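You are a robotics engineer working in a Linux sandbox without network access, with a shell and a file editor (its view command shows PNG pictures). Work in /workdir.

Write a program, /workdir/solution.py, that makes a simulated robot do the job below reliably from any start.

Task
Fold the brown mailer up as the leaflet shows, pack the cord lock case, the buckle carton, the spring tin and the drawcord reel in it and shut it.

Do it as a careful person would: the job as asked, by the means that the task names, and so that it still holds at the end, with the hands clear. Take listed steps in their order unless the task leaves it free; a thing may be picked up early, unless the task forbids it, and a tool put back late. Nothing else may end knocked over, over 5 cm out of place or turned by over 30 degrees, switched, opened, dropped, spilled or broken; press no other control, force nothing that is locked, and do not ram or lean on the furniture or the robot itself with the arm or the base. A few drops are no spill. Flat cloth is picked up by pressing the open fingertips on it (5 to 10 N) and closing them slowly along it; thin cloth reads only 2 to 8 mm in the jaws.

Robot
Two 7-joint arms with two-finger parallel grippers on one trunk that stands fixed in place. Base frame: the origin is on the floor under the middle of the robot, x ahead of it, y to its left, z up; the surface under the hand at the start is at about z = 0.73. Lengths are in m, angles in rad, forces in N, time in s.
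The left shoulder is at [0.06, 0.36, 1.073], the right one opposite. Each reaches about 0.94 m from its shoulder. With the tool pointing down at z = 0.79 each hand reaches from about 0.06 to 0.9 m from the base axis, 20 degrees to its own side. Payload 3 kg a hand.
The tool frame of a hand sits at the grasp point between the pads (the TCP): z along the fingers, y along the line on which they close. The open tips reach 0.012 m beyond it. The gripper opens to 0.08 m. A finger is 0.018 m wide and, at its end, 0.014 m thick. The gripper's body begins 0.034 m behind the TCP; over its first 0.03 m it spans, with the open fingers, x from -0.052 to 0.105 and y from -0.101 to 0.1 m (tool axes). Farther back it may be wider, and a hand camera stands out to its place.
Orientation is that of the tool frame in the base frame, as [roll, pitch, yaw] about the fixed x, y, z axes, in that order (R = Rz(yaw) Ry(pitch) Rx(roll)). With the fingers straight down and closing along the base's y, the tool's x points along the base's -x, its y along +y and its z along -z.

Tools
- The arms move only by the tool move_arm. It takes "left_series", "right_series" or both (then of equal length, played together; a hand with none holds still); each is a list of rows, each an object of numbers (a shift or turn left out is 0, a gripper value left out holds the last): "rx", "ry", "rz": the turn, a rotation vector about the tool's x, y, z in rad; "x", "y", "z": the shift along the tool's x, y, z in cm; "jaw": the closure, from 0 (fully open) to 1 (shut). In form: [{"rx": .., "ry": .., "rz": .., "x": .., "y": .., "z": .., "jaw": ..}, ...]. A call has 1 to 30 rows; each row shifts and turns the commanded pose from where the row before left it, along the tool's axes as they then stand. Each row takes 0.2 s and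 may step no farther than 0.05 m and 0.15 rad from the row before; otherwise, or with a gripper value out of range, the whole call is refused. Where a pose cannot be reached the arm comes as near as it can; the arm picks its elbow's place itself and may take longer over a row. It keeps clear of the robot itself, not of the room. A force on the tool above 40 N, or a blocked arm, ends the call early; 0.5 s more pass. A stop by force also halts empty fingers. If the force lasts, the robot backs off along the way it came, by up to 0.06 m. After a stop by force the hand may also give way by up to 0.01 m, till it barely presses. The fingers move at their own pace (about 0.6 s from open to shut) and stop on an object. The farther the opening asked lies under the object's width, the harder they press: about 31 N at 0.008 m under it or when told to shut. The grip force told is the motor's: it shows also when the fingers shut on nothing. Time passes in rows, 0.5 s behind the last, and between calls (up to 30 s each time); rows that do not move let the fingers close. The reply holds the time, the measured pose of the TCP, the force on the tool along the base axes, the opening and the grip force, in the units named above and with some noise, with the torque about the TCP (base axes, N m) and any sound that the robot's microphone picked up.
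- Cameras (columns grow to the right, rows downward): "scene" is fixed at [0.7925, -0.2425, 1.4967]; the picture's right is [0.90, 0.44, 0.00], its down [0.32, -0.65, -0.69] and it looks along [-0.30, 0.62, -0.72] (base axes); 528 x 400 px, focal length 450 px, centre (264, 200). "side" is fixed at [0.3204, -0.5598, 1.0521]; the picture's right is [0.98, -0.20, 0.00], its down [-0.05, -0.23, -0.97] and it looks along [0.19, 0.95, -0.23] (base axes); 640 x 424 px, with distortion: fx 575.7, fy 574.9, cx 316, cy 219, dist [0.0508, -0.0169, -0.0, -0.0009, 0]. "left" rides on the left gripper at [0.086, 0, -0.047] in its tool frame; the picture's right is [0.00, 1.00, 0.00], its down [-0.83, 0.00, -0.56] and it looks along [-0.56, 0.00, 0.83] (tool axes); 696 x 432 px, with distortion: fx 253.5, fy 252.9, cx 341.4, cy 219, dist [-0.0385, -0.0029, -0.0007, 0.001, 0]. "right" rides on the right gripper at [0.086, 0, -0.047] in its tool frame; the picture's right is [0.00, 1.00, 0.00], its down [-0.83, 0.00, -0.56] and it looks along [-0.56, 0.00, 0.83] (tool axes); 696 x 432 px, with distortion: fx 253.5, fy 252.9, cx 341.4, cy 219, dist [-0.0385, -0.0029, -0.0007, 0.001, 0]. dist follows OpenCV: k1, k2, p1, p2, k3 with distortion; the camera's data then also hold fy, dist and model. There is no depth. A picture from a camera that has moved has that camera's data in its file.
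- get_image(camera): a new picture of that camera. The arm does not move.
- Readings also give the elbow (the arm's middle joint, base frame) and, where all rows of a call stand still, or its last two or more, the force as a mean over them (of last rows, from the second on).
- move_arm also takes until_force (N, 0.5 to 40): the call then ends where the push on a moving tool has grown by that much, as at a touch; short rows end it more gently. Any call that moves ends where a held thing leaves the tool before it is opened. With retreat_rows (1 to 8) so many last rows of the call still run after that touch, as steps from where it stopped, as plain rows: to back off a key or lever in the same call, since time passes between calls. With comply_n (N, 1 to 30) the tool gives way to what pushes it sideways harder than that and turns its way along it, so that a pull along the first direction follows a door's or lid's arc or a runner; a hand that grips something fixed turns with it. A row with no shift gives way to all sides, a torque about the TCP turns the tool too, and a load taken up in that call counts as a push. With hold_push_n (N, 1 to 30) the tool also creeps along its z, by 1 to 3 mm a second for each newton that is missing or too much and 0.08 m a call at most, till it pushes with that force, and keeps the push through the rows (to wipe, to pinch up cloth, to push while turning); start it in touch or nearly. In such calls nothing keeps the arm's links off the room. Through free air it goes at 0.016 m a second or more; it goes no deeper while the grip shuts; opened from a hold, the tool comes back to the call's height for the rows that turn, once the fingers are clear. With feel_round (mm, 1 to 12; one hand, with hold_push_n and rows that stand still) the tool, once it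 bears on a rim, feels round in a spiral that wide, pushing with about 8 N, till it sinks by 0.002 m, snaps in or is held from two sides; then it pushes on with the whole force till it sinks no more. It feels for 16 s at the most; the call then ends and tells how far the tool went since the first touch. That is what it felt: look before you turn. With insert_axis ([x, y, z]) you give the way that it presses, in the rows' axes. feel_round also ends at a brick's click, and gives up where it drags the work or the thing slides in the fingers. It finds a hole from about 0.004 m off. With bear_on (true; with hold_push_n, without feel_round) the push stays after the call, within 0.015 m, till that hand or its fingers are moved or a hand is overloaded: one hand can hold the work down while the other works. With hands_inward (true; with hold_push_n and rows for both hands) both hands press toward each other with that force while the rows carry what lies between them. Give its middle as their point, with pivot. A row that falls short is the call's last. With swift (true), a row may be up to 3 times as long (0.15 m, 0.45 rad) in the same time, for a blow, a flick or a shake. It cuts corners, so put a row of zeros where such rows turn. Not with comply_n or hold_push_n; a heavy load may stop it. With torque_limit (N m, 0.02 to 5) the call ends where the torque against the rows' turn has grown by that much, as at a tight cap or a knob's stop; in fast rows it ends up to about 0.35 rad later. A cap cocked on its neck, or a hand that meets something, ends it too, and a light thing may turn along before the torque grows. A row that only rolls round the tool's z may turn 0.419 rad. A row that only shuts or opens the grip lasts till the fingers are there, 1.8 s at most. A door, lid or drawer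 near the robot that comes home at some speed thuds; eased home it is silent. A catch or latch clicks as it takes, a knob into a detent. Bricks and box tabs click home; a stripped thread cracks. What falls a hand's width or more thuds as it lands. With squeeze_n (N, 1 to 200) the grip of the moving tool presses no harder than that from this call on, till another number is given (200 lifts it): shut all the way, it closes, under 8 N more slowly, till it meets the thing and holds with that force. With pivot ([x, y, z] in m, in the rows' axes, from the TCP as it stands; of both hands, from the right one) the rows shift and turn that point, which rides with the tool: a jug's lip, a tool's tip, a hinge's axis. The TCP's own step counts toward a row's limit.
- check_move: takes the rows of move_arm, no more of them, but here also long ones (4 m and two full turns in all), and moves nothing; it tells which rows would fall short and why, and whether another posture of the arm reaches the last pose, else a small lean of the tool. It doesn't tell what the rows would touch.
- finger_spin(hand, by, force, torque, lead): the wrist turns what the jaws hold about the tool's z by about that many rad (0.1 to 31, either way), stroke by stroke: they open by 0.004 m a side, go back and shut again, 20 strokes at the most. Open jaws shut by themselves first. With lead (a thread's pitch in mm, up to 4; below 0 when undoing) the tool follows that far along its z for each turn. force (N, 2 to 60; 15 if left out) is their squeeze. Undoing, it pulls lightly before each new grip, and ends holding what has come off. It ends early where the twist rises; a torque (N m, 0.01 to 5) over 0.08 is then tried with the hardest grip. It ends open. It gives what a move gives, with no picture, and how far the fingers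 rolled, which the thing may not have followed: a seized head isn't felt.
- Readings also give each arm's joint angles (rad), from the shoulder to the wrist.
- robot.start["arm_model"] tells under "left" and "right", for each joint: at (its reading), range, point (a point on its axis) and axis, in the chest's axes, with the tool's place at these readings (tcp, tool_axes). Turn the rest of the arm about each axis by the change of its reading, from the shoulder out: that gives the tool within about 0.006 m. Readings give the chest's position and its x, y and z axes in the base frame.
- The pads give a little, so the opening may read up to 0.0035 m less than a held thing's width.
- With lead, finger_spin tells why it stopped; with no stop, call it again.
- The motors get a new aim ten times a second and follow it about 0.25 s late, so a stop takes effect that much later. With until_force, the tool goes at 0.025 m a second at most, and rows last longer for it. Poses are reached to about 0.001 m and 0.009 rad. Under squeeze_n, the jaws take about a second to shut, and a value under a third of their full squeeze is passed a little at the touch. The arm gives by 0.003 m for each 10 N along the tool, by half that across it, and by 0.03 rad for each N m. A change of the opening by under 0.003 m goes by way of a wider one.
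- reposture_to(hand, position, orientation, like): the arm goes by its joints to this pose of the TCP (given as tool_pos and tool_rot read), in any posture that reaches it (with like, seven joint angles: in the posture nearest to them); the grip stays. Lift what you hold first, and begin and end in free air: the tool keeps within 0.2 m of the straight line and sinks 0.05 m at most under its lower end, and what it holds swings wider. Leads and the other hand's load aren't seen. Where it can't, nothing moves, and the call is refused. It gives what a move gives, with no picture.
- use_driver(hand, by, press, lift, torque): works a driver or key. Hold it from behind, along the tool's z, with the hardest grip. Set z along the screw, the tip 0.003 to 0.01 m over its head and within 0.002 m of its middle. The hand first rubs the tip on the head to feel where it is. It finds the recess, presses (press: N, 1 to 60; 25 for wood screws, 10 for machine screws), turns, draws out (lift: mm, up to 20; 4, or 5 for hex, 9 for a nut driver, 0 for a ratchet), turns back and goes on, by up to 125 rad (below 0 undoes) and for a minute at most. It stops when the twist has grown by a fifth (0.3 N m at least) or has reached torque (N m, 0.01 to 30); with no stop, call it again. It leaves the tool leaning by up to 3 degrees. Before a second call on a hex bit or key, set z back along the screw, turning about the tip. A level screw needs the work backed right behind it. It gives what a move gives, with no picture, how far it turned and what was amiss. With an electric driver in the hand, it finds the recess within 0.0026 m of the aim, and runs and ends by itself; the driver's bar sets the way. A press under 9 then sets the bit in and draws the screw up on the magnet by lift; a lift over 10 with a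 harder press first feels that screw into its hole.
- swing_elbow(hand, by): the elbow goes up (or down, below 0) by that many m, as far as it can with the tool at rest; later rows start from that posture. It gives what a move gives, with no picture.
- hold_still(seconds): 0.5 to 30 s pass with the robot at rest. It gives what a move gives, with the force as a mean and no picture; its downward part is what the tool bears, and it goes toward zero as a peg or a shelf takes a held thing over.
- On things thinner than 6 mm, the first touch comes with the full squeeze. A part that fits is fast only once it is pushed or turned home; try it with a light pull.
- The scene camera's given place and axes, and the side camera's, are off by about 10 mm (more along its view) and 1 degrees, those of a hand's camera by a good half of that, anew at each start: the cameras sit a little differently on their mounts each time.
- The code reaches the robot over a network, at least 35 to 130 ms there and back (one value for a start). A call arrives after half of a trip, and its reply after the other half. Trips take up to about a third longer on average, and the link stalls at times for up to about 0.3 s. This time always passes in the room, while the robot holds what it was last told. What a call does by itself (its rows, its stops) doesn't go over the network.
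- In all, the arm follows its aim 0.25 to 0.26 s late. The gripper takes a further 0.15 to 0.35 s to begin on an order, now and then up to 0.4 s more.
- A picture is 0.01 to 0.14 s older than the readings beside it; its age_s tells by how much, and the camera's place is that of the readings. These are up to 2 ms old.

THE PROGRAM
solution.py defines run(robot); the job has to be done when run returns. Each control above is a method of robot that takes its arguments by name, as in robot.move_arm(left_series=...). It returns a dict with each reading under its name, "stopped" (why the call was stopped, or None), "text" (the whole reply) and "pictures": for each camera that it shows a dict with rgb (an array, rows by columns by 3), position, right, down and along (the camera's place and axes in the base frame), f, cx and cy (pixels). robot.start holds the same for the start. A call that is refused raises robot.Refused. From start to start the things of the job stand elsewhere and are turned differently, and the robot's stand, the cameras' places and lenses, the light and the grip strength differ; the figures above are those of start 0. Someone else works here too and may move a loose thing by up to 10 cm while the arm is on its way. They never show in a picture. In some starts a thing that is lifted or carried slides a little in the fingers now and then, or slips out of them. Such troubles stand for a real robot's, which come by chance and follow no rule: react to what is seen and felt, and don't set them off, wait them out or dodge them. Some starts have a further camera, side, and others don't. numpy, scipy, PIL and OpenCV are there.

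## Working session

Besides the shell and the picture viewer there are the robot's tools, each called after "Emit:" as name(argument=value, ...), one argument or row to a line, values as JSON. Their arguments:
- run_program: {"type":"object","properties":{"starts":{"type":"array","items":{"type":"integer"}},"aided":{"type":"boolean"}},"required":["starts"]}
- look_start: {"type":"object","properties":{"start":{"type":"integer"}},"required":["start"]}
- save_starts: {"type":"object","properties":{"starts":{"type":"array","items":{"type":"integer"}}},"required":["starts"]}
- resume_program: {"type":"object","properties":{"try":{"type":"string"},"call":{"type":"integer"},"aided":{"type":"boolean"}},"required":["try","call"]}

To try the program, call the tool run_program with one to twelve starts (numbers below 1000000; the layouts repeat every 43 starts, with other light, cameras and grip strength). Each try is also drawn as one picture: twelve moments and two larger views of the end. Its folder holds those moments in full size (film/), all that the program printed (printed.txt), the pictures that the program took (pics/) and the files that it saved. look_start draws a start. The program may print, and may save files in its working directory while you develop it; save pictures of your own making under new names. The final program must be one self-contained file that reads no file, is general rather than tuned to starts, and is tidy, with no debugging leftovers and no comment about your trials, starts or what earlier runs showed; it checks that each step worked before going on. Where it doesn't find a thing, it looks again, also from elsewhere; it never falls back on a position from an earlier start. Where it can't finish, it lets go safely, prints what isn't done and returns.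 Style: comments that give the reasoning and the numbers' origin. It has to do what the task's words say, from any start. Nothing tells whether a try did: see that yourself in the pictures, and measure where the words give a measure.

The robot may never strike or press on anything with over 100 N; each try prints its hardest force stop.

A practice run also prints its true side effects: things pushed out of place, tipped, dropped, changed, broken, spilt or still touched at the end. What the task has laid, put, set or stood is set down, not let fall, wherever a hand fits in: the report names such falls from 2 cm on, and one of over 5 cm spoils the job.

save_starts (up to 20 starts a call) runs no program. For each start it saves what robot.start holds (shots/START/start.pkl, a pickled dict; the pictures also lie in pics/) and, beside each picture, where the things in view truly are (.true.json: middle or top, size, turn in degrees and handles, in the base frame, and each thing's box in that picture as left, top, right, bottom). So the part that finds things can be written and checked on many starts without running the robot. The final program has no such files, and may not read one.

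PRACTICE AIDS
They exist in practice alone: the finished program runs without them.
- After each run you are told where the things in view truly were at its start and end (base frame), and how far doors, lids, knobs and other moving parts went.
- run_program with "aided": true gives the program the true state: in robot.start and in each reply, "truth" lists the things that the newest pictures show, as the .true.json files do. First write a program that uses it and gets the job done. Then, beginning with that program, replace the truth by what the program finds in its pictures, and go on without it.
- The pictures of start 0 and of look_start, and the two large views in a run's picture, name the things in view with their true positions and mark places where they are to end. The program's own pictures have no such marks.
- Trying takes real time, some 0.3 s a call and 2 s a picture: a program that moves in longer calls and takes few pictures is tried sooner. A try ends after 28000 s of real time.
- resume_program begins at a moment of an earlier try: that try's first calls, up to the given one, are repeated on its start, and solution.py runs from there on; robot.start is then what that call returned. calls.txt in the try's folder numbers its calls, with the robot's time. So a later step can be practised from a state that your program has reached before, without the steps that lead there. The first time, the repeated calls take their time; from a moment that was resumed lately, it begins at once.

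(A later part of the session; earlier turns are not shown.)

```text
truly, at the start (base frame, m): brown mailer middle [0.492, 0.031, 0.731], turned -87.0 degrees; cord lock case middle [0.503, 0.357, 0.741], turned 1.0 degrees; brown mailer inside top [0.496, 0.031, 0.733], turned -87.0 degrees; buckle carton middle [0.627, 0.461, 0.74], turned 169.0 degrees; spring tin middle [0.719, 0.369, 0.74], turned -40.0 degrees; drawcord reel middle [0.644, 0.325, 0.74], turned 139.0 degrees; brown mailer back wall middle [0.577, 0.035, 0.731], turned to -0.0 degrees (shut 90.0, open 0.0); brown mailer right back ear middle [0.581, -0.079, 0.731], turned to 0.0 degrees (shut 90.0, open 0.0); brown mailer left inner wall middle [0.484, 0.218, 0.731], turned to 0.0 degrees (shut 90.0, open 0.0); brown mailer right outer wall middle [0.498, -0.091, 0.731], turned to -0.0 degrees (shut 90.0, open 0.0); brown mailer lid middle [0.66, 0.039, 0.731], turned to -0.0 degrees (shut 90.0, open 0.0); brown mailer right lid wing middle [0.665, -0.064, 0.731], turned to 0.0 degrees (shut 90.0, open 0.0); brown mailer right wall top middle [0.499, -0.124, 0.731], turned to 0.0 degrees (shut 90.0, open 0.0); brown mailer left wall top middle [0.485, 0.186, 0.731], turned to 0.0 degrees (shut 90.0, open 0.0); brown mailer right inner wall middle [0.501, -0.155, 0.731], turned to 0.0 degrees (shut 90.0, open 0.0); brown mailer front wall middle [0.408, 0.027, 0.731], turned to 0.0 degrees (shut 90.0, open 0.0)
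truly, at the end (base frame, m): brown mailer middle [0.476, 0.025, 0.731], turned -89.0 degrees; cord lock case middle [0.503, 0.047, 0.744], turned -88.0 degrees; brown mailer inside top [0.48, 0.025, 0.733], turned -89.0 degrees; buckle carton middle [0.455, -0.016, 0.743], turned 92.0 degrees; spring tin middle [0.503, -0.018, 0.743], turned 0.0 degrees; drawcord reel middle [0.448, 0.057, 0.743], turned -154.0 degrees; brown mailer left wall top middle [0.474, 0.115, 0.79], turned to 88.5 degrees (shut 90.0, open 0.0); brown mailer right wall top middle [0.478, -0.065, 0.79], turned to 83.5 degrees (shut 90.0, open 0.0); brown mailer left lid wing middle [0.48, 0.105, 0.766], turned to 94.5 degrees (shut 90.0, open 0.0); brown mailer left outer wall middle [0.474, 0.118, 0.761], turned to 89.5 degrees (shut 90.0, open 0.0); brown mailer right lid wing middle [0.484, -0.056, 0.766], turned to 93.9 degrees (shut 90.0, open 0.0); brown mailer right outer wall middle [0.478, -0.069, 0.761], turned to 89.5 degrees (shut 90.0, open 0.0); brown mailer left back ear middle [0.507, 0.116, 0.761], turned to 89.4 degrees (shut 90.0, open 0.0); brown mailer left inner wall middle [0.474, 0.111, 0.761], turned to 90.8 degrees (shut 90.0, open 0.0); brown mailer right inner wall middle [0.478, -0.062, 0.762], turned to 95.7 degrees (shut 90.0, open 0.0); brown mailer right back ear middle [0.511, -0.064, 0.761], turned to 89.4 degrees (shut 90.0, open 0.0)
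truly, parts that move: brown mailer back wall turns from 90 (shut) to 0 (open) degrees: -0 at the start, -0.1 to 91.3 on the way, 85 at the end; brown mailer right back ear turns from 90 (shut) to 0 (open) degrees: 0 at the start, 0 to 143.8 on the way, 89.4 at the end; brown mailer left inner wall turns from 90 (shut) to 0 (open) degrees: 0 at the start, 0 to 105.8 on the way, 90.8 at the end; brown mailer right outer wall turns from 90 (shut) to 0 (open) degrees: -0 at the start, -0 to 92.5 on the way, 89.5 at the end; brown mailer lid turns from 90 (shut) to 0 (open) degrees: -0 at the start, -0 to 96.7 on the way, 96.7 at the end; brown mailer right lid wing turns from 90 (shut) to 0 (open) degrees: 0 at the start, -1.7 to 172 on the way, 93.9 at the end; brown mailer right wall top turns from 90 (shut) to 0 (open) degrees: 0 at the start, -0.5 to 95.3 on the way, 83.5 at the end; brown mailer left wall top turns from 90 (shut) to 0 (open) degrees: 0 at the start, 0 to 89.3 on the way, 88.5 at the end
packing the cord lock case: stopped in row 20 (left hand): the held thing left the tool; the commanded pose is now the measured one
The mailer is folded, packed and shut.

start 248: the program ran to its end; ended at 716 s after 370 calls; force stops 0; side effects: none; picture: runs/095_start248/film.png
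truly, at the start (base frame, m): brown mailer middle [0.571, 0.129, 0.731], turned -99.0 degrees; cord lock case middle [0.45, 0.462, 0.741], turned 117.0 degrees; brown mailer inside top [0.575, 0.128, 0.733], turned -99.0 degrees; buckle carton middle [0.74, 0.52, 0.74], turned -62.0 degrees; spring tin middle [0.596, 0.581, 0.74], turned -74.0 degrees; drawcord reel middle [0.556, 0.419, 0.74], turned -71.0 degrees; brown mailer right front ear middle [0.471, 0.028, 0.731], turned to -0.0 degrees (shut 90.0, open 0.0); brown mailer front wall middle [0.488, 0.141, 0.731], turned to 0.0 degrees (shut 90.0, open 0.0); brown mailer right outer wall middle [0.552, 0.007, 0.731], turned to -0.0 degrees (shut 90.0, open 0.0); brown mailer right wall top middle [0.548, -0.025, 0.731], turned to 0.0 degrees (shut 90.0, open 0.0); brown mailer right inner wall middle [0.543, -0.056, 0.731], turned to 0.0 degrees (shut 90.0, open 0.0); brown mailer right back ear middle [0.636, 0.003, 0.731], turned to 0.0 degrees (shut 90.0, open 0.0); brown mailer back wall middle [0.655, 0.116, 0.731], turned to -0.0 degrees (shut 90.0, open 0.0); brown mailer left front ear middle [0.506, 0.254, 0.731], turned to -0.0 degrees (shut 90.0, open 0.0); brown mailer left outer wall middle [0.589, 0.25, 0.731], turned to -0.0 degrees (shut 90.0, open 0.0); liner ring middle [0.525, -0.165, 0.75], turned -90.0 degrees
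truly, at the end (base frame, m): brown mailer middle [0.489, 0.132, 0.731], turned -88.0 degrees; cord lock case middle [0.518, 0.154, 0.744], turned 92.0 degrees; brown mailer inside top [0.493, 0.132, 0.733], turned -88.0 degrees; buckle carton middle [0.469, 0.091, 0.743], turned -88.0 degrees; spring tin middle [0.518, 0.091, 0.743], turned -34.0 degrees; drawcord reel middle [0.462, 0.163, 0.743], turned -39.0 degrees; brown mailer left wall top middle [0.486, 0.222, 0.79], turned to 87.7 degrees (shut 90.0, open 0.0); brown mailer right wall top middle [0.492, 0.041, 0.789], turned to 92.3 degrees (shut 90.0, open 0.0); brown mailer left lid wing middle [0.487, 0.212, 0.767], turned to 94.5 degrees (shut 90.0, open 0.0); brown mailer left outer wall middle [0.486, 0.225, 0.761], turned to 89.5 degrees (shut 90.0, open 0.0); brown mailer right lid wing middle [0.493, 0.051, 0.767], turned to 94.4 degrees (shut 90.0, open 0.0); brown mailer right outer wall middle [0.492, 0.038, 0.761], turned to 89.5 degrees (shut 90.0, open 0.0); brown mailer left inner wall middle [0.486, 0.218, 0.761], turned to 91.5 degrees (shut 90.0, open 0.0); brown mailer right front ear middle [0.461, 0.04, 0.759], turned to 89.5 degrees (shut 90.0, open 0.0); brown mailer left front ear middle [0.454, 0.22, 0.759], turned to 89.5 degrees (shut 90.0, open 0.0); brown mailer right inner wall middle [0.492, 0.045, 0.761], turned to 87.0 degrees (shut 90.0, open 0.0)
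truly, parts that move: brown mailer right front ear turns from 90 (shut) to 0 (open) degrees: -0 at the start, -0 to 97 on the way, 89.5 at the end; brown mailer front wall turns from 90 (shut) to 0 (open) degrees: 0 at the start, 0 to 125.1 on the way, 89.2 at the end; brown mailer right outer wall turns from 90 (shut) to 0 (open) degrees: -0 at the start, -0.2 to 93.2 on the way, 89.5 at the end; brown mailer right wall top turns from 90 (shut) to 0 (open) degrees: 0 at the start, -0.5 to 97.1 on the way, 92.3 at the end; brown mailer right inner wall turns from 90 (shut) to 0 (open) degrees: 0 at the start, 0 to 104.3 on the way, 87 at the end; brown mailer right back ear turns from 90 (shut) to 0 (open) degrees: 0 at the start, 0 to 147 on the way, 89.5 at the end; brown mailer back wall turns from 90 (shut) to 0 (open) degrees: -0 at the start, -0 to 91.3 on the way, 90.2 at the end; brown mailer left front ear turns from 90 (shut) to 0 (open) degrees: -0 at the start, -0 to 118.4 on the way, 89.5 at the end
The mailer is folded, packed and shut.

start 249: the program ran to its end; ended at 736 s after 372 calls; force stops 0; side effects: none; picture: runs/095_start249/film.png
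truly, at the start (base frame, m): brown mailer middle [0.552, 0.15, 0.731], turned -81.0 degrees; cord lock case middle [0.715, 0.408, 0.741], turned 179.0 degrees; brown mailer inside top [0.556, 0.151, 0.733], turned -81.0 degrees; buckle carton middle [0.834, 0.501, 0.74], turned 147.0 degrees; spring tin middle [0.464, 0.41, 0.74], turned 83.0 degrees; drawcord reel middle [0.63, 0.496, 0.74], turned -167.0 degrees; brown mailer right wall top middle [0.575, -0.003, 0.731], turned to 0.0 degrees (shut 90.0, open 0.0); brown mailer right outer wall middle [0.57, 0.029, 0.731], turned to -0.0 degrees (shut 90.0, open 0.0); brown mailer right inner wall middle [0.579, -0.034, 0.731], turned to 0.0 degrees (shut 90.0, open 0.0); brown mailer right front ear middle [0.487, 0.025, 0.731], turned to -0.0 degrees (shut 90.0, open 0.0); brown mailer right back ear middle [0.651, 0.05, 0.731], turned to 0.0 degrees (shut 90.0, open 0.0); brown mailer left inner wall middle [0.524, 0.335, 0.731], turned to 0.0 degrees (shut 90.0, open 0.0); brown mailer left front ear middle [0.453, 0.251, 0.731], turned to -0.0 degrees (shut 90.0, open 0.0); brown mailer left wall top middle [0.529, 0.304, 0.731], turned to 0.0 degrees (shut 90.0, open 0.0); brown mailer front wall middle [0.469, 0.138, 0.731], turned to 0.0 degrees (shut 90.0, open 0.0); brown mailer left outer wall middle [0.534, 0.272, 0.731], turned to -0.0 degrees (shut 90.0, open 0.0)
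truly, at the end (base frame, m): brown mailer middle [0.532, 0.08, 0.731], turned -89.0 degrees; cord lock case middle [0.56, 0.103, 0.744], turned 91.0 degrees; brown mailer inside top [0.536, 0.081, 0.733], turned -89.0 degrees; buckle carton middle [0.511, 0.04, 0.743], turned 91.0 degrees; spring tin middle [0.56, 0.038, 0.743], turned 29.0 degrees; drawcord reel middle [0.504, 0.113, 0.743], turned 134.0 degrees; brown mailer left wall top middle [0.529, 0.171, 0.79], turned to 86.7 degrees (shut 90.0, open 0.0); brown mailer right wall top middle [0.534, -0.01, 0.789], turned to 92.3 degrees (shut 90.0, open 0.0); brown mailer left lid wing middle [0.535, 0.161, 0.768], turned to 95.3 degrees (shut 90.0, open 0.0); brown mailer right lid wing middle [0.539, 0.0, 0.768], turned to 93.9 degrees (shut 90.0, open 0.0); brown mailer left outer wall middle [0.529, 0.174, 0.761], turned to 89.5 degrees (shut 90.0, open 0.0); brown mailer right outer wall middle [0.534, -0.013, 0.761], turned to 89.5 degrees (shut 90.0, open 0.0); brown mailer left inner wall middle [0.529, 0.167, 0.761], turned to 92.5 degrees (shut 90.0, open 0.0); brown mailer left back ear middle [0.563, 0.171, 0.761], turned to 89.4 degrees (shut 90.0, open 0.0); brown mailer right inner wall middle [0.534, -0.006, 0.761], turned to 87.0 degrees (shut 90.0, open 0.0); brown mailer right front ear middle [0.503, -0.01, 0.759], turned to 89.5 degrees (shut 90.0, open 0.0)
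truly, parts that move: brown mailer right wall top turns from 90 (shut) to 0 (open) degrees: 0 at the start, -0.5 to 94 on the way, 92.3 at the end; brown mailer right outer wall turns from 90 (shut) to 0 (open) degrees: -0 at the start, -0 to 93.6 on the way, 89.5 at the end; brown mailer right inner wall turns from 90 (shut) to 0 (open) degrees: 0 at the start, 0 to 110.4 on the way, 87 at the end; brown mailer right front ear turns from 90 (shut) to 0 (open) degrees: -0 at the start, -0.4 to 97.9 on the way, 89.5 at the end; brown mailer right back ear turns from 90 (shut) to 0 (open) degrees: 0 at the start, 0 to 143.4 on the way, 89.5 at the end; brown mailer left inner wall turns from 90 (shut) to 0 (open) degrees: 0 at the start, 0 to 101.9 on the way, 92.5 at the end; brown mailer left front ear turns from 90 (shut) to 0 (open) degrees: -0 at the start, -0 to 90 on the way, 89.5 at the end; brown mailer left wall top turns from 90 (shut) to 0 (open) degrees: 0 at the start, -0.2 to 89.2 on the way, 86.7 at the end
The mailer is folded, packed and shut.

start 250: the program ran to its end; ended at 831 s after 444 calls; force stops 0; side effects: none; picture: runs/095_start250/film.png
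truly, at the start (base frame, m): brown mailer middle [0.527, 0.053, 0.731], turned -159.0 degrees; cord lock case middle [0.5, 0.227, 0.741], turned -84.0 degrees; brown mailer inside top [0.528, 0.049, 0.733], turned -159.0 degrees; buckle carton middle [0.573, 0.252, 0.74], turned -70.0 degrees; spring tin middle [0.682, 0.376, 0.74], turned -75.0 degrees; drawcord reel middle [0.66, 0.48, 0.74], turned -85.0 degrees; brown mailer right back ear middle [0.45, -0.066, 0.731], turned to 0.0 degrees (shut 90.0, open 0.0); brown mailer back wall middle [0.557, -0.026, 0.731], turned to -0.0 degrees (shut 90.0, open 0.0); brown mailer right lid wing middle [0.491, -0.141, 0.731], turned to 0.0 degrees (shut 90.0, open 0.0); brown mailer right outer wall middle [0.412, 0.009, 0.731], turned to -0.0 degrees (shut 90.0, open 0.0); brown mailer right wall top middle [0.382, -0.003, 0.731], turned to 0.0 degrees (shut 90.0, open 0.0); brown mailer lid middle [0.587, -0.103, 0.731], turned to -0.0 degrees (shut 90.0, open 0.0); brown mailer right inner wall middle [0.352, -0.014, 0.731], turned to 0.0 degrees (shut 90.0, open 0.0); brown mailer right front ear middle [0.39, 0.09, 0.731], turned to -0.0 degrees (shut 90.0, open 0.0); brown mailer tuck flap middle [0.615, -0.177, 0.731], turned to -0.0 degrees (shut 90.0, open 0.0); liner ring middle [0.475, -0.265, 0.75], turned -90.0 degrees
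truly, at the end (base frame, m): brown mailer middle [0.479, 0.044, 0.731], turned -88.0 degrees; cord lock case middle [0.507, 0.069, 0.744], turned 92.0 degrees; brown mailer inside top [0.483, 0.044, 0.733], turned -88.0 degrees; buckle carton middle [0.458, 0.005, 0.743], turned 92.0 degrees; spring tin middle [0.506, 0.005, 0.743], turned -66.0 degrees; drawcord reel middle [0.455, 0.075, 0.743], turned -170.0 degrees; brown mailer left wall top middle [0.476, 0.134, 0.789], turned to 91.2 degrees (shut 90.0, open 0.0); brown mailer right wall top middle [0.481, -0.046, 0.79], turned to 84.3 degrees (shut 90.0, open 0.0); brown mailer left lid wing middle [0.482, 0.125, 0.767], turned to 93.2 degrees (shut 90.0, open 0.0); brown mailer left outer wall middle [0.476, 0.138, 0.761], turned to 89.5 degrees (shut 90.0, open 0.0); brown mailer left back ear middle [0.509, 0.135, 0.761], turned to 89.4 degrees (shut 90.0, open 0.0); brown mailer left inner wall middle [0.476, 0.131, 0.761], turned to 88.1 degrees (shut 90.0, open 0.0); brown mailer left front ear middle [0.445, 0.133, 0.76], turned to 89.5 degrees (shut 90.0, open 0.0); brown mailer right lid wing middle [0.487, -0.036, 0.767], turned to 94.0 degrees (shut 90.0, open 0.0); brown mailer right outer wall middle [0.482, -0.049, 0.761], turned to 89.5 degrees (shut 90.0, open 0.0); brown mailer right inner wall middle [0.481, -0.042, 0.762], turned to 94.9 degrees (shut 90.0, open 0.0)
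truly, parts that move: brown mailer right back ear turns from 90 (shut) to 0 (open) degrees: 0 at the start, 0 to 145.9 on the way, 89.5 at the end; brown mailer back wall turns from 90 (shut) to 0 (open) degrees: -0 at the start, -0.1 to 91.3 on the way, 86 at the end; brown mailer right lid wing turns from 90 (shut) to 0 (open) degrees: 0 at the start, -0.4 to 172 on the way, 94 at the end; brown mailer right outer wall turns from 90 (shut) to 0 (open) degrees: -0 at the start, -0.3 to 92.5 on the way, 89.5 at the end; brown mailer right wall top turns from 90 (shut) to 0 (open) degrees: 0 at the start, -0.6 to 96.9 on the way, 84.3 at the end; brown mailer lid turns from 90 (shut) to 0 (open) degrees: -0 at the start, -1.2 to 95.3 on the way, 95.3 at the end; brown mailer right inner wall turns from 90 (shut) to 0 (open) degrees: 0 at the start, 0 to 109.9 on the way, 94.9 at the end; brown mailer right front ear turns from 90 (shut) to 0 (open) degrees: -0 at the start, -0 to 95.3 on the way, 89.5 at the end
folding in the right ears: the right outer wall stands at 3 degrees
packing the cord lock case: stopped in row 3 (left hand): the held thing left the tool; the commanded pose is now the measured one
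The mailer is folded, packed and shut.
```

```bash
cd /workdir; cp solution.py bak/solution_095.py; ls runs/095_start239/film | head -20; cat dev/ov.sh
```

```text
00_0s.png
01_33s.png
02_73s.png
03_97s.png
04_128s.png
05_184s.png
06_233s.png
07_328s.png
08_407s.png
09_506s.png
10_698s.png
11_759s.png
#!/bin/bash
# overview of a batch: troubles, stops, notes
for d in /workdir/runs/$1*; do echo "--- $(basename $d) $(grep -m1 '] room' $d/dbg.txt | sed -E "s/np.float64//g; s/\{'left.*//; s/'//g; s/, yaw: -90//g" | cut -d' ' -f2-)"; awk '/===/{step=$3; if($3=="end")print substr($0,1,170); next} /^[a-zA-Z]|STOP|NOTE/{ if((step==7||step==8) && $0 ~ /STOP.*left the tool/) next; if($0 ~ /heard: click, click.\]/) next; sub(/; the commanded pose.*/,""); sub(/\(the readings.*/,""); print "  " step": " substr($0,1,140)}' $d/dbg.txt; done
```

View /workdir/runs/095_start247/film.png

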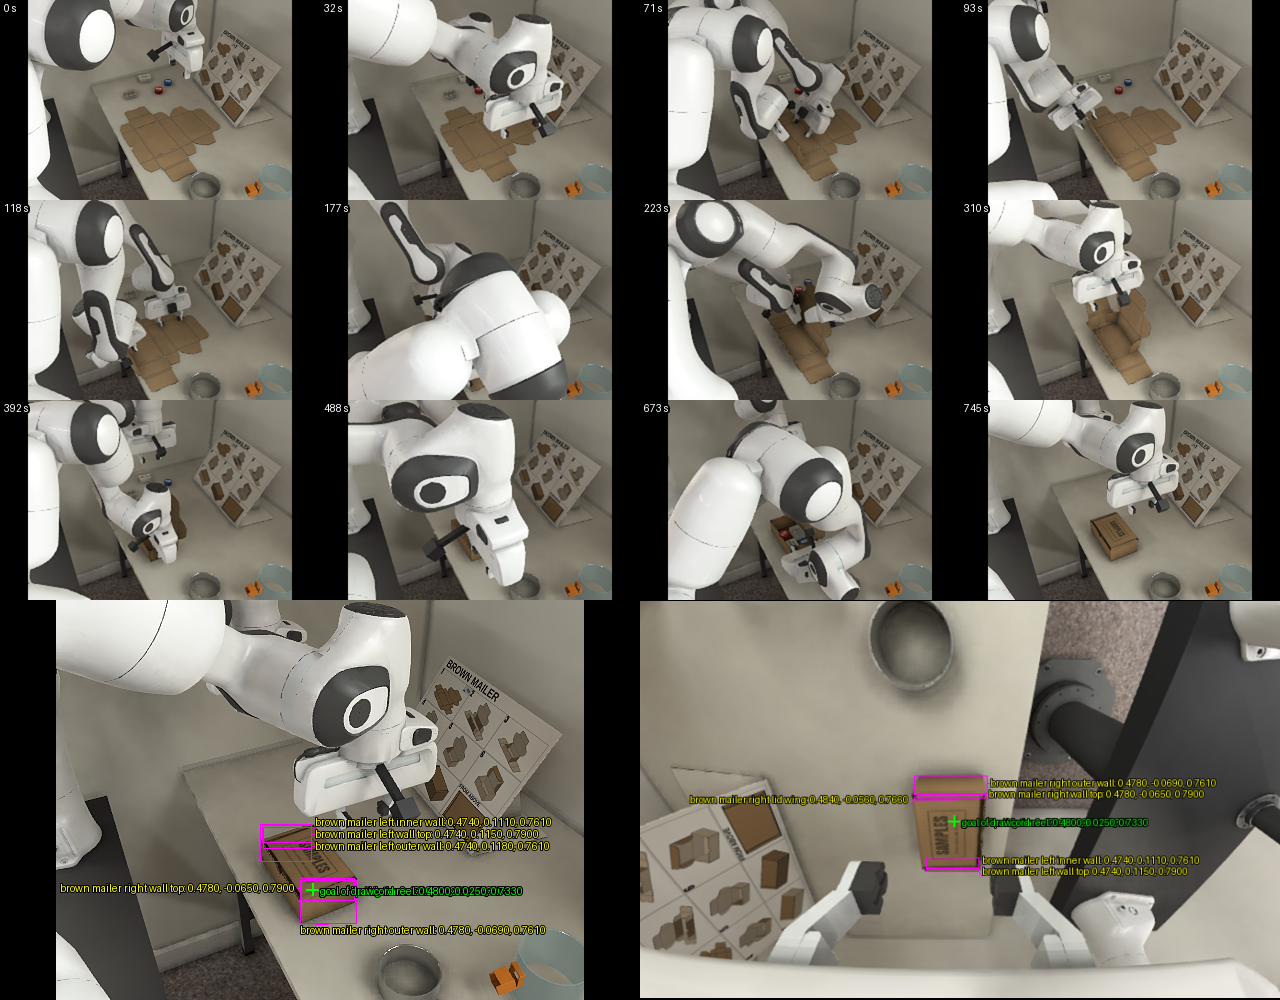

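```bash
cd /workdir; cat > dev/ends.py <<'E'
import sys,glob,cv2,numpy as np
ims=[]
for d in sorted(glob.glob(f'/workdir/runs/{sys.argv[1]}_start*')):
    f=sorted(glob.glob(d+'/film/*.png'))[-1]
    im=cv2.imread(f); im=cv2.resize(im,(528,400))[130:400,70:430]
    cv2.putText(im,d.split('start')[-1],(5,20),0,0.7,(0,255,255),2); ims.append(im)
while len(ims)%4: ims.append(0*ims[0])
cv2.imwrite('/tmp/ends.png',np.vstack([np.hstack(ims[i:i+4]) for i in range(0,len(ims),4)]))
E
python3 dev/ends.py 095
```

```text
(no output)
```

View /tmp/ends.png

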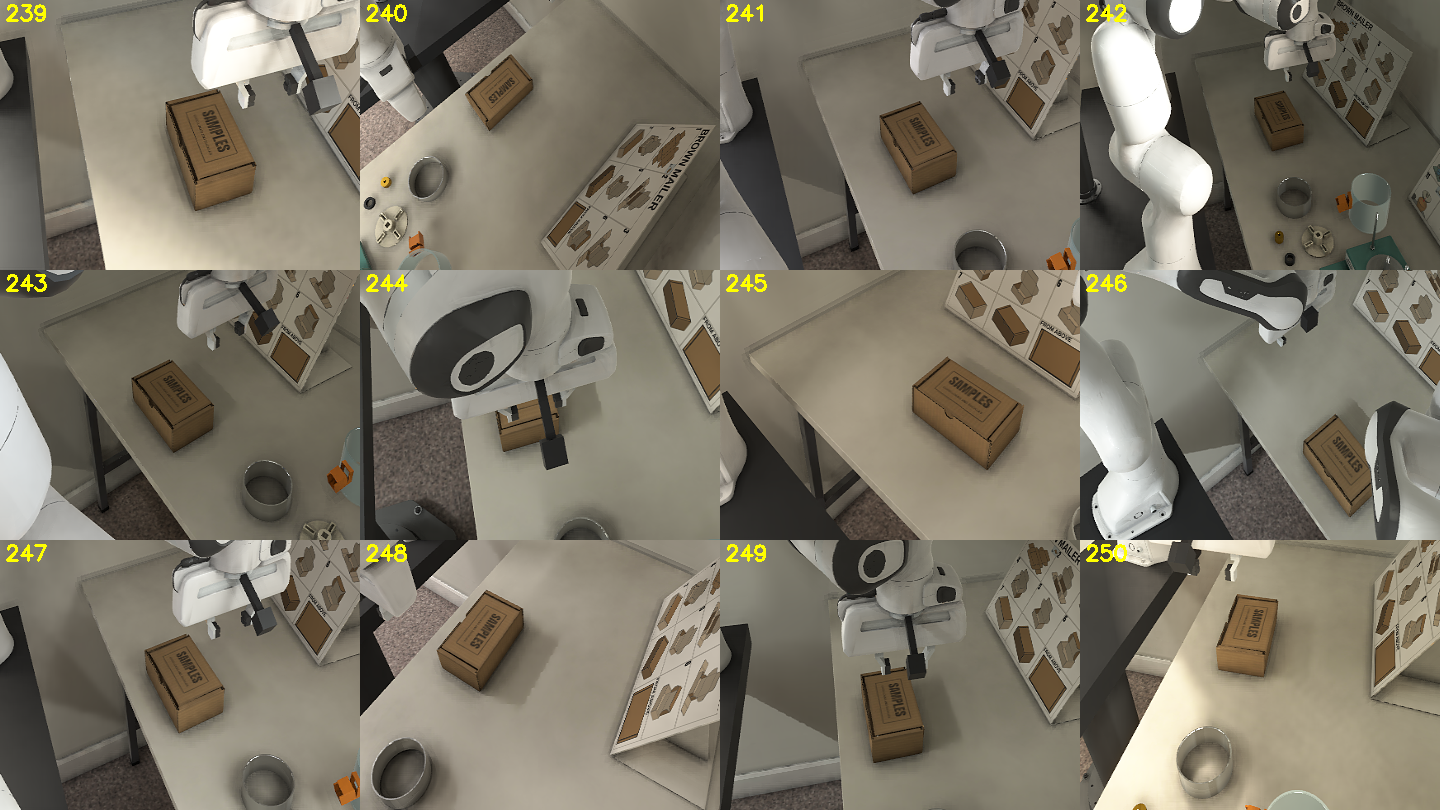

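```bash
cd /workdir; cat src/a_geo.py src/b_see.py src/c_find.py
```

```text
import re
from contextlib import suppress

import cv2
import numpy as np
from scipy.spatial.transform import Rotation

# ---------------------------------------------------------------- geometry
# Lengths are in mm and angles in degrees; only the robot's calls use m and rad.
# A pose is (position, rotation matrix); a waypoint may add the jaws' opening.

X, Y, Z = np.eye(3)
TABLE = 730.0


class Trouble(Exception):
    """A step's check failed; the step is let go of and tried again."""


class OutOfReach(Trouble):
    """No posture follows the way; it may help to set the mailer more exactly in its place."""


def vec(*parts):
    return np.array(parts, float)


def sin(angle):
    return np.sin(np.radians(angle))


def cos(angle):
    return np.cos(np.radians(angle))


def wrap(angle):
    return (angle + 180) % 360 - 180


def unit(v):
    return np.asarray(v, float) / np.linalg.norm(v)


def rot(axis, angle):
    x, y, z = unit(axis)
    k = np.array([[0, -z, y], [z, 0, -x], [-y, x, 0]])
    return np.eye(3) + sin(angle) * k + (1 - cos(angle)) * k @ k


def axes(along, closing):
    """Tool axes from the way the fingers point and the line on which they close."""
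    z = unit(along)
    y = unit(closing - z * (closing @ z))
    return np.column_stack([np.cross(y, z), y, z])


def down(camera):
    """Fingers straight down, with the hand's camera on the given side."""
    return axes(-Z, np.cross(-Z, camera))


def lean(toward, angle):
    """Tips the top of the hand toward a level direction."""
    return rot(np.cross(Z, toward), angle)


def upright(R):
    """R, turned the shortest way till the fingers point down, but by 45 degrees at most."""
    axis = np.cross(R[:, 2], -Z)
    size = np.linalg.norm(axis)
    return R if size < 1e-6 else rot(axis, min(45, np.degrees(np.arctan2(size, -R[2, 2])))) @ R


def between(a, b, step, turn, least=1):
    """Evenly spaced poses after a, up to b, at most step mm and turn rad apart."""
    (p, R), (q, Q) = a[:2], b[:2]
    spin = Rotation.from_matrix(R.T @ Q).as_rotvec()
    n = max(least, int(np.ceil(max(np.linalg.norm(q - p) / step, np.linalg.norm(spin) / turn) - 1e-6)))
    return [(p + (q - p) * i / n, R @ Rotation.from_rotvec(spin * i / n).as_matrix()) for i in range(1, n + 1)]


def moved(waypoint, x=0, y=0, z=0):
    return (waypoint[0] + vec(x, y, z), *waypoint[1:])


def backed_off(waypoint):
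    """60 mm back along the fingers, and a little higher."""
    p, R = waypoint[:2]
    return p + 10 * Z - 60 * R[:, 2], R


def on_side(side, way):
    """Waypoints written for the mailer's right side (+1), mirrored for its left (-1)."""
    S = np.diag([side, 1.0, 1.0])
    return [(S @ w[0], S @ w[1] @ np.diag([1.0, side, 1.0]), *w[2:]) for w in way]


def touching(point, R, spot, opening=None):
    """The waypoint at which the hand's own `spot` (tool axes) lies at `point`."""
    return point - R @ vec(*spot), R, opening


def gap(balls, others):
    """The least distance to the other balls, for each set of balls; balls are (centres, radii)."""
    (centres, radii), (places, sizes) = balls, others
    places = places.reshape(-1, 3)
    squares = (centres ** 2).sum(2)[:, :, None] + (places ** 2).sum(1) - 2 * centres @ places.T
    return (np.sqrt(np.maximum(squares, 0)) - radii[:, None] - np.resize(sizes, len(places))).min((1, 2))


# ---------------------------------------------------------------- the mailer
# Mailer frame: origin under the middle of the base, x along the base's long side,
# y toward the lid. The outline was measured in pictures of the flat blank; the card
# is 3 mm thick and its creases lie in its middle plane.

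HALF_CARD = 1.5


def both_halves(half):
    return half + [(-x, y) for x, y in reversed(half)]


def panel_table():
    """name: (panel it hangs on, way out from its crease, crease's distance, flat outline)."""
    panels = {
        'base': (None, -Y, -55.5, both_halves([(93.4, -55.5), (93.4, 55.5)])),
        'front': ('base', -Y, 55.5, both_halves([(0, -102.5), (8, -106), (11, -113), (90, -113), (90, -55.5)])),
        'back': ('base', Y, 55.5, both_halves([(90, 55.5), (90, 113.5)])),
        'lid': ('back', Y, 113.5, both_halves([(82, 113.5), (82, 221.1)])),
        'tuck': ('lid', Y, 221.1, both_halves([(76.7, 221.1), (76.7, 253), (73, 263), (65, 270.5), (55, 272.5)])),
    }
    ear = [(90, 58.5), (140, 58.5), (140, 96), (116, 110), (90, 110.7)]
    inner = [(158.1, 52.3), (213, 49.7), (213, 42), (216, 37), (216, 21), (213, 15)]
    wing = [(82, 115), (100, 124), (110, 133), (120, 146), (130, 163), (130, 197.5), (82, 214.7)]
    for name, s in (('left', -1), ('right', 1)):
        for part, parent, crease, outline in (
                ('front ear', 'front', 90, [(x, -y) for x, y in ear]),
                ('back ear', 'back', 90, ear),
                ('outer wall', 'base', 93.4, [(93.4, -56.5), (151.3, -56.5), (151.3, 56.5), (93.4, 56.5)]),
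                ('wall top', name + ' outer wall', 151.3, [(151.3, -53), (158.1, -53), (158.1, 53), (151.3, 53)]),
                ('inner wall', name + ' wall top', 158.1, inner + [(x, -y) for x, y in reversed(inner)]),
                ('wing', 'lid', 82, wing)):
            panels[f'{name} {part}'] = (parent, s * X, crease, [(s * x, y) for x, y in outline])
    return panels


PANELS = panel_table()


def placed(state):
    """Each panel's rotation and shift from the flat blank to the base frame.

    A state holds the mailer's 'x', 'y' and 'yaw', and the angle of each crease that is bent.
    The base's own angle is how far the lid's weight has rocked it back, about the back crease.
    """
    frames = {None: (rot(Z, state['yaw']), vec(state['x'], state['y'], TABLE))}
    for name, (parent, out, crease, _) in PANELS.items():
        R, t = frames[parent]
        if state.get(name):
            bend, hinge = rot(np.cross(out, Z), state[name]), crease * out + HALF_CARD * Z
            R, t = R @ bend, t + R @ (hinge - bend @ hinge)
        frames[name] = R, t
    del frames[None]
    return frames


def panel_points(spacing=None):
    """Each panel's corners, or points along its edges, on both faces of the card."""
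    points = {}
    for name, (*_, outline) in PANELS.items():
        a = np.array(outline, float)
        if spacing:
            edges = zip(a, np.roll(a, -1, 0))
            a = np.array([p + (q - p) * (i + 0.5) / n for p, q in edges
                          for n in [int(np.linalg.norm(q - p) / spacing)] for i in range(n)])
        points[name] = np.vstack([np.c_[a, np.full(len(a), z)] for z in (0, 2 * HALF_CARD)])
    return points


def in_room(points, state):
    """Points given for each panel, as one array in the base frame."""
    return np.vstack([points[name] @ R.T + t for name, (R, t) in placed(state).items()])


# ---------------------------------------------------------------- seeing

CORNERS, EDGE_POINTS = panel_points(), panel_points(spacing=5)
PANEL_ENDS = np.cumsum([len(corners) for corners in CORNERS.values()])[:-1]


def sample(image, uv):
    uv = np.asarray(uv, np.float32)
    return cv2.remap(image, uv[..., 0], uv[..., 1], cv2.INTER_LINEAR, borderValue=0)


def blur(image, sigma):
    return cv2.GaussianBlur(image, (0, 0), sigma)


class Shot:
    """A hand camera's picture, freed of distortion, with its colours told against the table's."""

    def __init__(self, picture, mount, casts, hiding):
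        # mount: the camera's offset from its given place (3 shifts, 3 turns); calibration updates it.
        # casts: the colour cast as each of this camera's pictures told it; this one's is added.
        self.mount = mount
        self.place = np.array(picture['position']) * 1000
        self.axes = np.column_stack([picture[k] for k in ('right', 'down', 'along')])
        self.f = vec(picture['f'], picture.get('fy', picture['f']))
        self.centre = vec(picture['cx'], picture['cy'])
        K = np.array([[self.f[0], 0, self.centre[0]], [0, self.f[1], self.centre[1]], [0, 0, 1]])
        rgb = cv2.undistort(np.float32(picture['rgb']), K, np.array(picture.get('dist', np.zeros(5)), float))
        self.known = np.float32(rgb.sum(2) > 0)
        for centre, radius in hiding:
            self.hide(centre, radius)
        # Log colour ratios are the same in sun and shade. Most of a picture is grey table or wall, so its 35th
        # percentile of yellowness is the colour cast. The median outvotes pictures filled by something else.
        red, green, blue = np.moveaxis(np.log(blur(rgb, 0.7) + 4), 2, 0)
        self.light = (red + green + blue) / 3
        yellow, rosy = (red + green) / 2 - blue, red - green
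        cast = np.percentile(yellow[self.known > 0], 35)
        casts.append((cast, np.median(rosy[np.abs(yellow - cast) < 0.05])))
        self.yellow, self.rosy = np.array([yellow, rosy]) - np.median(casts, axis=0)[:, None, None]
        # The card is 0.30 yellower than the table and 0.16 rosier; red and orange things are far rosier.
        self.brown = np.float32(np.clip((self.yellow - 0.05) / 0.2, 0, 1) * (self.rosy < 0.42))
        self.votes = cv2.resize((2 * self.brown - 1) * self.known, None, fx=0.5, fy=0.5, interpolation=cv2.INTER_AREA)

    def local(self, points):
        turn = Rotation.from_rotvec(np.radians(self.mount[3:])).as_matrix()
        return ((points - self.place) @ self.axes - self.mount[:3]) @ turn

    def pixels(self, points):
        q = self.local(points)
        return self.centre + self.f * q[..., :2] / np.maximum(q[..., 2:], 10)

    def hide(self, centre, radius):
        """Marks what a ball of the robot covers as unknown."""
        q = self.local(centre)
        if q[2] > radius / 2:
            across = unit(np.cross(q, X))
            angles = np.arange(0, 360, 30)[:, None]
            rim = q + radius * (cos(angles) * across + sin(angles) * np.cross(unit(q), across))
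            uv = self.centre + self.f * rim[:, :2] / np.maximum(rim[:, 2:], 5)
            cv2.fillConvexPoly(self.known, cv2.convexHull(np.int32(uv)), 0)

    def from_above(self, image, xs, ys, height=0.0):
        """The image laid on a level grid (rows x, columns y), and where on it anything was seen."""
        grid = np.stack(np.broadcast_arrays(xs[:, None], ys, TABLE + height), 2)
        uv = self.pixels(grid)
        return sample(image, uv), (sample(self.known, uv) > 0.99) & (self.local(grid)[..., 2] > 10)

    def silhouette(self, corners, scale):
        """The mailer's silhouette, from its corners in the base frame, at `scale` times the picture's size."""
        mask = np.zeros([int(n * scale) for n in self.known.shape], np.uint8)
        uv = np.int32(np.round(16 * ((self.pixels(corners) + 0.5) * scale - 0.5)))
        for panel in np.split(uv, PANEL_ENDS):
            for face in np.split(panel, 2):
                cv2.fillPoly(mask, [face], 1, shift=4)
        return mask

    def mailer_mask(self, state, margin):
        """Where the picture shows the mailer, or lies within margin / 2 pixels of it."""
        return cv2.dilate(self.silhouette(in_room(CORNERS, state), 1), np.ones((margin, margin))) > 0

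    def edge_gaps(self, state, reach):
        """For the model's edge points on its silhouette: which they are, their outward normals,
        how many pixels farther out the brown ends, and whether a clean edge was there at all."""
        drawn = np.float32(self.silhouette(in_room(CORNERS, state), 3))
        drawn = blur(cv2.resize(drawn, self.known.shape[::-1], interpolation=cv2.INTER_AREA), 1.0)
        uv = self.pixels(in_room(EDGE_POINTS, state))[None]
        normals = -np.column_stack([sample(cv2.Sobel(drawn, -1, *d), uv)[0] for d in ((1, 0), (0, 1))]) / 8
        slope = np.linalg.norm(normals, axis=1)
        which = np.flatnonzero((slope > 0.25) & (sample(drawn, uv)[0] < 0.8))
        if not len(which):
            return which, np.zeros((0, 2)), np.zeros(0), np.zeros(0, bool)
        normals = normals[which] / slope[which, None]
        lines = uv[0, which, None] + np.arange(-reach, reach + 0.5)[:, None] * normals[:, None]
        model, seen = sample(drawn, lines), sample(self.brown, lines)
        usable = (sample(self.known, lines).min(1) > 0.99) & (model[:, 0] > 0.9) & (model[:, -1] < 0.1)
        inside, outside = seen[:, :1], seen[:, -1:]
        # The area under a step tells where the step is, whatever the blur.
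        gaps = ((seen - outside) / np.maximum(inside - outside, 0.1) - model).sum(1)
        clean = (inside[:, 0] > 0.7) & (outside[:, 0] < 0.35)
        return which[usable], normals[usable], gaps[usable], clean[usable]


def overlap(shots, state):
    """Brown pixels inside the model's silhouette, less those that aren't brown."""
    corners = in_room(CORNERS, state)
    return sum(float(shot.votes[shot.silhouette(corners, 0.5) > 0].sum()) for shot in shots)


def changed(state, key, change):
    """No crease rests at over 100 degrees, even if it was pressed flat; beyond that, silhouettes deceive."""
    value = state.get(key, 0) + float(change)
    return {**state, key: min(value, 100) if key in PANELS else value}


def rough_fit(shots, state, steps, halvings):
    """Climbs to the best overlap, one value at a time; steps gives each value's first step."""
    best = overlap(shots, state)
    for level in range(halvings):
        climbing = True
        while climbing:
            climbing = False
            for key, step in steps.items():
                for change in (step / 2 ** level, -step / 2 ** level):
                    trial = changed(state, key, change)
                    score = overlap(shots, trial)
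                    if score > best + 1:
                        state, best, climbing = trial, score, True
                        break
    return state, best


def fine_fit(shots, state, spread, mounts=()):
    """Least squares on the silhouette's edges. spread: how far each free value may lie from the given one.

    The given camera mounts are fitted along with it. Returns the state and the share of the outline that fits.
    """
    keys, first = list(spread), state
    # A hand camera sits some 6 mm and 0.6 degrees off its given place. The last unknown, in pixels,
    # is how much all brown edges seem to stand out.
    weight = 1 / np.r_[list(spread.values()), np.tile([6, 6, 6, 0.6, 0.6, 0.6], len(mounts)), 0.5]
    swell, share = 0.0, 0.0
    for reach in (9, 7, 5, 4, 4, 4):
        found = [shot.edge_gaps(state, reach) for shot in shots]

        def outward(trial):
            points = in_room(EDGE_POINTS, trial)
            return np.concatenate([(shot.pixels(points[which]) * normals).sum(1)
                                   for shot, (which, normals, _, _) in zip(shots, found)])

        now = outward(state)
        if len(now) < 30:
            return state, 0.0
        columns = [(outward({**state, key: state.get(key, 0) + 0.1}) - now) / 0.1 for key in keys]
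        for mount in mounts:
            for i in range(6):
                mount[i] += 0.1
                columns.append((outward(state) - now) / 0.1)
                mount[i] -= 0.1
        gaps, clean = (np.concatenate([f[i] for f in found]) for i in (2, 3))
        gaps = gaps - swell
        share = float(np.mean(clean & (np.abs(gaps) < 1.5)))
        trust = clean / np.sqrt(1 + (gaps / (reach / 4)) ** 2)
        off = np.r_[[state.get(key, 0) - first.get(key, 0) for key in keys], np.ravel(mounts), swell]
        J = np.vstack([np.column_stack(columns + [np.ones(len(now))]) * trust[:, None], np.diag(weight)])
        change = np.linalg.lstsq(J, np.r_[gaps * trust, -off * weight], rcond=None)[0]
        for key, d in zip(keys, change):
            state = changed(state, key, d)
        for i, mount in enumerate(mounts):
            mount += change[len(keys) + 6 * i:][:6]
        swell += change[-1]
    return state, share


def find_blank(shots):
    """The flat blank's rough pose: the largest brown patch on the table, tried in every turn."""
    xs, ys = np.arange(50, 1000, 5.0), np.arange(-500, 800, 5.0)
    views = [shot.from_above(shot.brown, xs, ys) for shot in shots]
    brown = sum(view * seen for view, seen in views) / np.maximum(1, sum(seen * 1 for _, seen in views))
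    count, _, stats, middles = cv2.connectedComponentsWithStats(np.uint8(brown > 0.5))
    if count < 2:
        return None
    column, row = middles[1 + np.argmax(stats[1:, cv2.CC_STAT_AREA])]
    # The blank's centre of area lies 54 mm from the base's middle, toward the lid.
    starts = [{'x': xs[0] + 5 * row + 54 * sin(yaw), 'y': ys[0] + 5 * column - 54 * cos(yaw), 'yaw': yaw}
              for yaw in range(-180, 180, 10)]
    starts.sort(key=lambda state: -overlap(shots, state))
    fits = [rough_fit(shots, state, {'x': 24, 'y': 24, 'yaw': 8}, 4) for state in starts[:4]]
    return max(fits, key=lambda fit: fit[1])[0]


# name: (length, width, height); a round thing has no turn to find.
ITEMS = {'spring tin': (41, 41, 20), 'cord lock case': (64, 44, 22),
         'buckle carton': (62, 40, 21), 'drawcord reel': (42, 42, 21)}
GRID = 1.5


def is_round(name):
    return ITEMS[name][0] == ITEMS[name][1]


def item_looks(name, shot):
    """What tells the item from the table: an image, the height at which the pattern lies, and the least score."""
    if name == 'drawcord reel':
        return np.clip(shot.rosy - 0.3, 0, 0.4) / 0.4, 11, 0.35
    if name == 'spring tin':
        return np.clip(-shot.yellow - 0.15, 0, 0.3) / 0.3, 10, 0.35
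    if name == 'cord lock case':
        return np.clip(shot.rosy, -0.1, 0.2) * (np.abs(shot.yellow) < 0.4) / 0.2, 13, 0.15
    # From afar the carton's print blurs, and it scores less.
    return np.exp(shot.light - np.median(shot.light)), 21, 0.04 if shot.place[2] > TABLE + 250 else 0.11


def item_pattern(name, yaw):
    """A pattern that sums to nought; its positive and negative parts each weigh one."""
    span = np.arange(-33, 34) * GRID
    u = np.abs(span[:, None] * cos(yaw) + span * sin(yaw))
    v = np.abs(span * cos(yaw) - span[:, None] * sin(yaw))
    length, width, _ = ITEMS[name]
    # Distance outside the item's outline.
    out = np.hypot(u, v) - length / 2 if is_round(name) else np.maximum(u - length / 2, v - width / 2)
    if is_round(name):
        return blur(np.float32((out < 0) / (out < 0).sum() - (out > 12) / (out > 12).sum()), 4)
    if name == 'cord lock case':
        # Two rows of three orange cord locks, 19 mm apart, in a bluish rim.
        high = np.minimum(np.hypot(u, v - 9.5), np.hypot(u - 19, v - 9.5)) < 7
        low = (out > -3) & (out < 4)
    else:
        # A white margin between the darker print and the shade round the carton.
        high = (out < 0) & (out > -6)
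        low = ((out > 0) & (out < 7)) | ((u < 22) & (v < 11))
    return blur(np.float32(high / high.sum() - low / low.sum()), 0.7)


def find_item(name, shot, room, state, area):
    """The item's x, y, yaw and score within area = (x from, x to, y from, y to), or None."""
    image, height, least = item_looks(name, shot)
    xs, ys = (np.arange(low - 33 * GRID, high + 34 * GRID, GRID) for low, high in (area[:2], area[2:]))
    view, seen = shot.from_above(np.float32(image), xs, ys, height)
    # The mailer, the leaflet and the table's edge would mislead, and so would the two bright round things.
    seen &= shot.from_above(np.float32(shot.mailer_mask(state, 7)), xs, ys, height)[0] < 0.1
    seen &= (xs[:, None] < room.foot(ys) + 20) & (xs[:, None] > room.edge + 5)
    if is_round(name):
        view = cv2.morphologyEx(view, cv2.MORPH_CLOSE, np.ones((13, 13)))  # fills in the white label
    else:
        bright = np.float32((shot.rosy > 0.5) | (shot.yellow < -0.35))
        seen &= blur(shot.from_above(bright, xs, ys, height)[0], 4) < 0.08
    seen = np.float32(seen)
    # What isn't seen takes the shade of its surroundings.
    view = view * seen + (1 - seen) * blur(view * seen, 8) / np.maximum(blur(seen, 8), 1e-4)
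    possible = (cv2.blur(seen, (31, 31)) > 0.85) & room.on_table(xs[:, None], ys, 5)
    if name == 'buckle carton':
        # A deep shadow may pass for the print, but only thin strokes vanish under a closing. They darken it by 11 % or more.
        strokes = cv2.morphologyEx(view, cv2.MORPH_BLACKHAT, np.ones((7, 7)))
        possible = possible * np.minimum(1, cv2.blur(strokes, (15, 15)) / 0.11)
    yaws = [0] if is_round(name) else np.arange(0, 180, 6)
    scores = np.array([cv2.matchTemplate(view, item_pattern(name, yaw), cv2.TM_CCORR) for yaw in yaws])
    scores *= possible[33:-33, 33:-33]
    k, row, column = np.unravel_index(np.argmax(scores), scores.shape)
    best = scores[k, row, column]
    if best < least:
        return None
    # The middle of the peak is steadier than its top.
    turns = np.arange(-3, 4) if len(yaws) > 1 else np.zeros(1, int)
    near = np.pad(scores, ((0, 0), (5, 5), (5, 5)))[(k + turns) % len(yaws), row:row + 11, column:column + 11]
    weights = np.maximum(near - 0.85 * best, 0)
    dk, dr, dc = ((weights * (i - i.mean())).sum() / weights.sum() for i in np.indices(near.shape))
    return {'x': xs[row + 33] + dr * GRID, 'y': ys[column + 33] + dc * GRID, 'yaw': 6 * (k + dk), 'score': best}


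def on_leaflet(along, up, yaw):
    """Points on the leaflet, from the middle of its foot. It is 420 by 297 mm and leans back by 29 degrees."""
    return np.column_stack(np.broadcast_arrays(up * sin(29), -along, up * cos(29))) @ rot(Z, yaw).T


class Room:
    """What bounds the free table: its front edge, the wall on the left and the leaflet at the back."""

    XS, YS = np.arange(150, 1050, 2.0), np.arange(-450, 850, 2.0)

    def __init__(self, shots, blank):
        xs, ys = self.XS, self.YS
        # The floor is darker than the table. The robot's stand is darker still, so the edge is the farthest clear step.
        steps = self.all_along(np.hstack([s[:, np.abs(ys - blank['y']) < 350] for s in self.slopes(shots, 0)]))
        steps *= xs < blank['x']
        self.edge = float(xs[(steps >= min(0.025, steps.max())) & (steps >= np.roll(steps, 1))].max())
        # The wall throws a dark seam some 22 mm before its face.
        steps = self.all_along(np.vstack([-s[np.abs(xs - self.edge - 200) < 180] for s in self.slopes(shots, 1)]).T)
        self.wall = float(ys[np.argmax(steps * (ys > blank['y'] + 250))]) + 22
        corner, yaw = self.find_leaflet(shots, blank)
        along = np.minimum(420, (corner[1] - ys) / cos(yaw))
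        self.feet = np.where(along > -10, corner[0] + along * sin(yaw), xs[-1])
        # To the right of the place of work stands another leaflet like it.
        right = ys < self.wall - 560
        self.feet[right] = np.minimum(self.feet[right], self.feet[~right][:75].min())
        # Both as balls of 15 mm radius, which lie closer together along the left edge.
        columns = [(corner[1] - 8, 20)] + [(y, 45) for y in np.arange(corner[1] - 40, ys[0], -40)]
        self.leaflet = np.vstack([vec(self.foot(y) + 15, y, TABLE) + on_leaflet(0, np.arange(292, 0, -step), yaw)
                                  for y, step in columns])

    def slopes(self, shots, axis):
        """Each shot's change of brightness along the axis; NaN where there is card or no view."""
        for shot in shots:
            light, seen = shot.from_above(shot.light, self.XS, self.YS)
            bare = seen & (shot.from_above(shot.brown, self.XS, self.YS)[0] < 0.5)
            bare = cv2.erode(np.uint8(bare), np.ones((9, 9))) > 0
            yield np.where(bare, np.gradient(blur(light, 1.5), axis=axis), np.nan)

    @staticmethod
    def all_along(values):
        """Each row's median, or 0 where too little of the row was seen."""
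        counted = np.isfinite(values).sum(1) > 40
        typical = np.zeros(len(values))
        typical[counted] = np.nanmedian(values[counted], axis=1)
        return typical

    def find_leaflet(self, shots, blank):
        """The leaflet's lower left corner and its yaw, from its three rows of three brown drawings."""
        # Each drawing's middle, along and up the sheet, in a white field of 136 by 88 mm.
        middles = [(-137, 54), (0, 54), (137, 45)] + [(along, up) for up in (139, 225) for along in (-137, 0, 137)]
        field = np.array([(a, b) for a in range(-2, 3) for b in range(-2, 3)]) / 5
        weights = np.tile((1 + cos(360 * field)).prod(1) - 1, len(middles))
        spots = np.vstack([middle + field * (136, 88) for middle in middles])
        images = [blur(np.float32(shot.brown * (shot.rosy > 0.05) * shot.known * ~shot.mailer_mask(blank, 15)), 2)
                  for shot in shots]

        def best_at(yaw):
            points = places[:, None] + on_leaflet(*spots.T, yaw)
            scores = sum(sample(image, shot.pixels(points)) @ weights for image, shot in zip(images, shots))
            return scores.max(), places[scores.argmax()], yaw

        # It stands at the back of the table, and faces the front to within 20 degrees.
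        place, yaw = vec(self.edge + 470, self.wall - 440, TABLE), 0
        for step, count in ((16, 10), (3, 6)):
            shifts = step * np.arange(-count, count + 1)
            places = place + [vec(x, y, 0) for x in shifts for y in shifts]
            _, place, yaw = max(map(best_at, yaw + np.arange(-5, 6) * step / 4), key=lambda fit: fit[0])
        return place + on_leaflet(-210, 0, yaw)[0], yaw

    def foot(self, y):
        return np.interp(y, self.YS, self.feet)

    def on_table(self, x, y, margin):
        return (x > self.edge + margin) & (x < self.foot(y) - margin) & (y < self.wall - margin)

    def clearance(self, balls):
        """The least distance to the wall or the leaflet, for each set of balls."""
        centres, radii = balls
        least = (self.wall - centres[:, :, 1] - radii).min(1)
        return np.minimum(least, gap(balls, (self.leaflet, vec(15)))) if len(self.leaflet) else least
```

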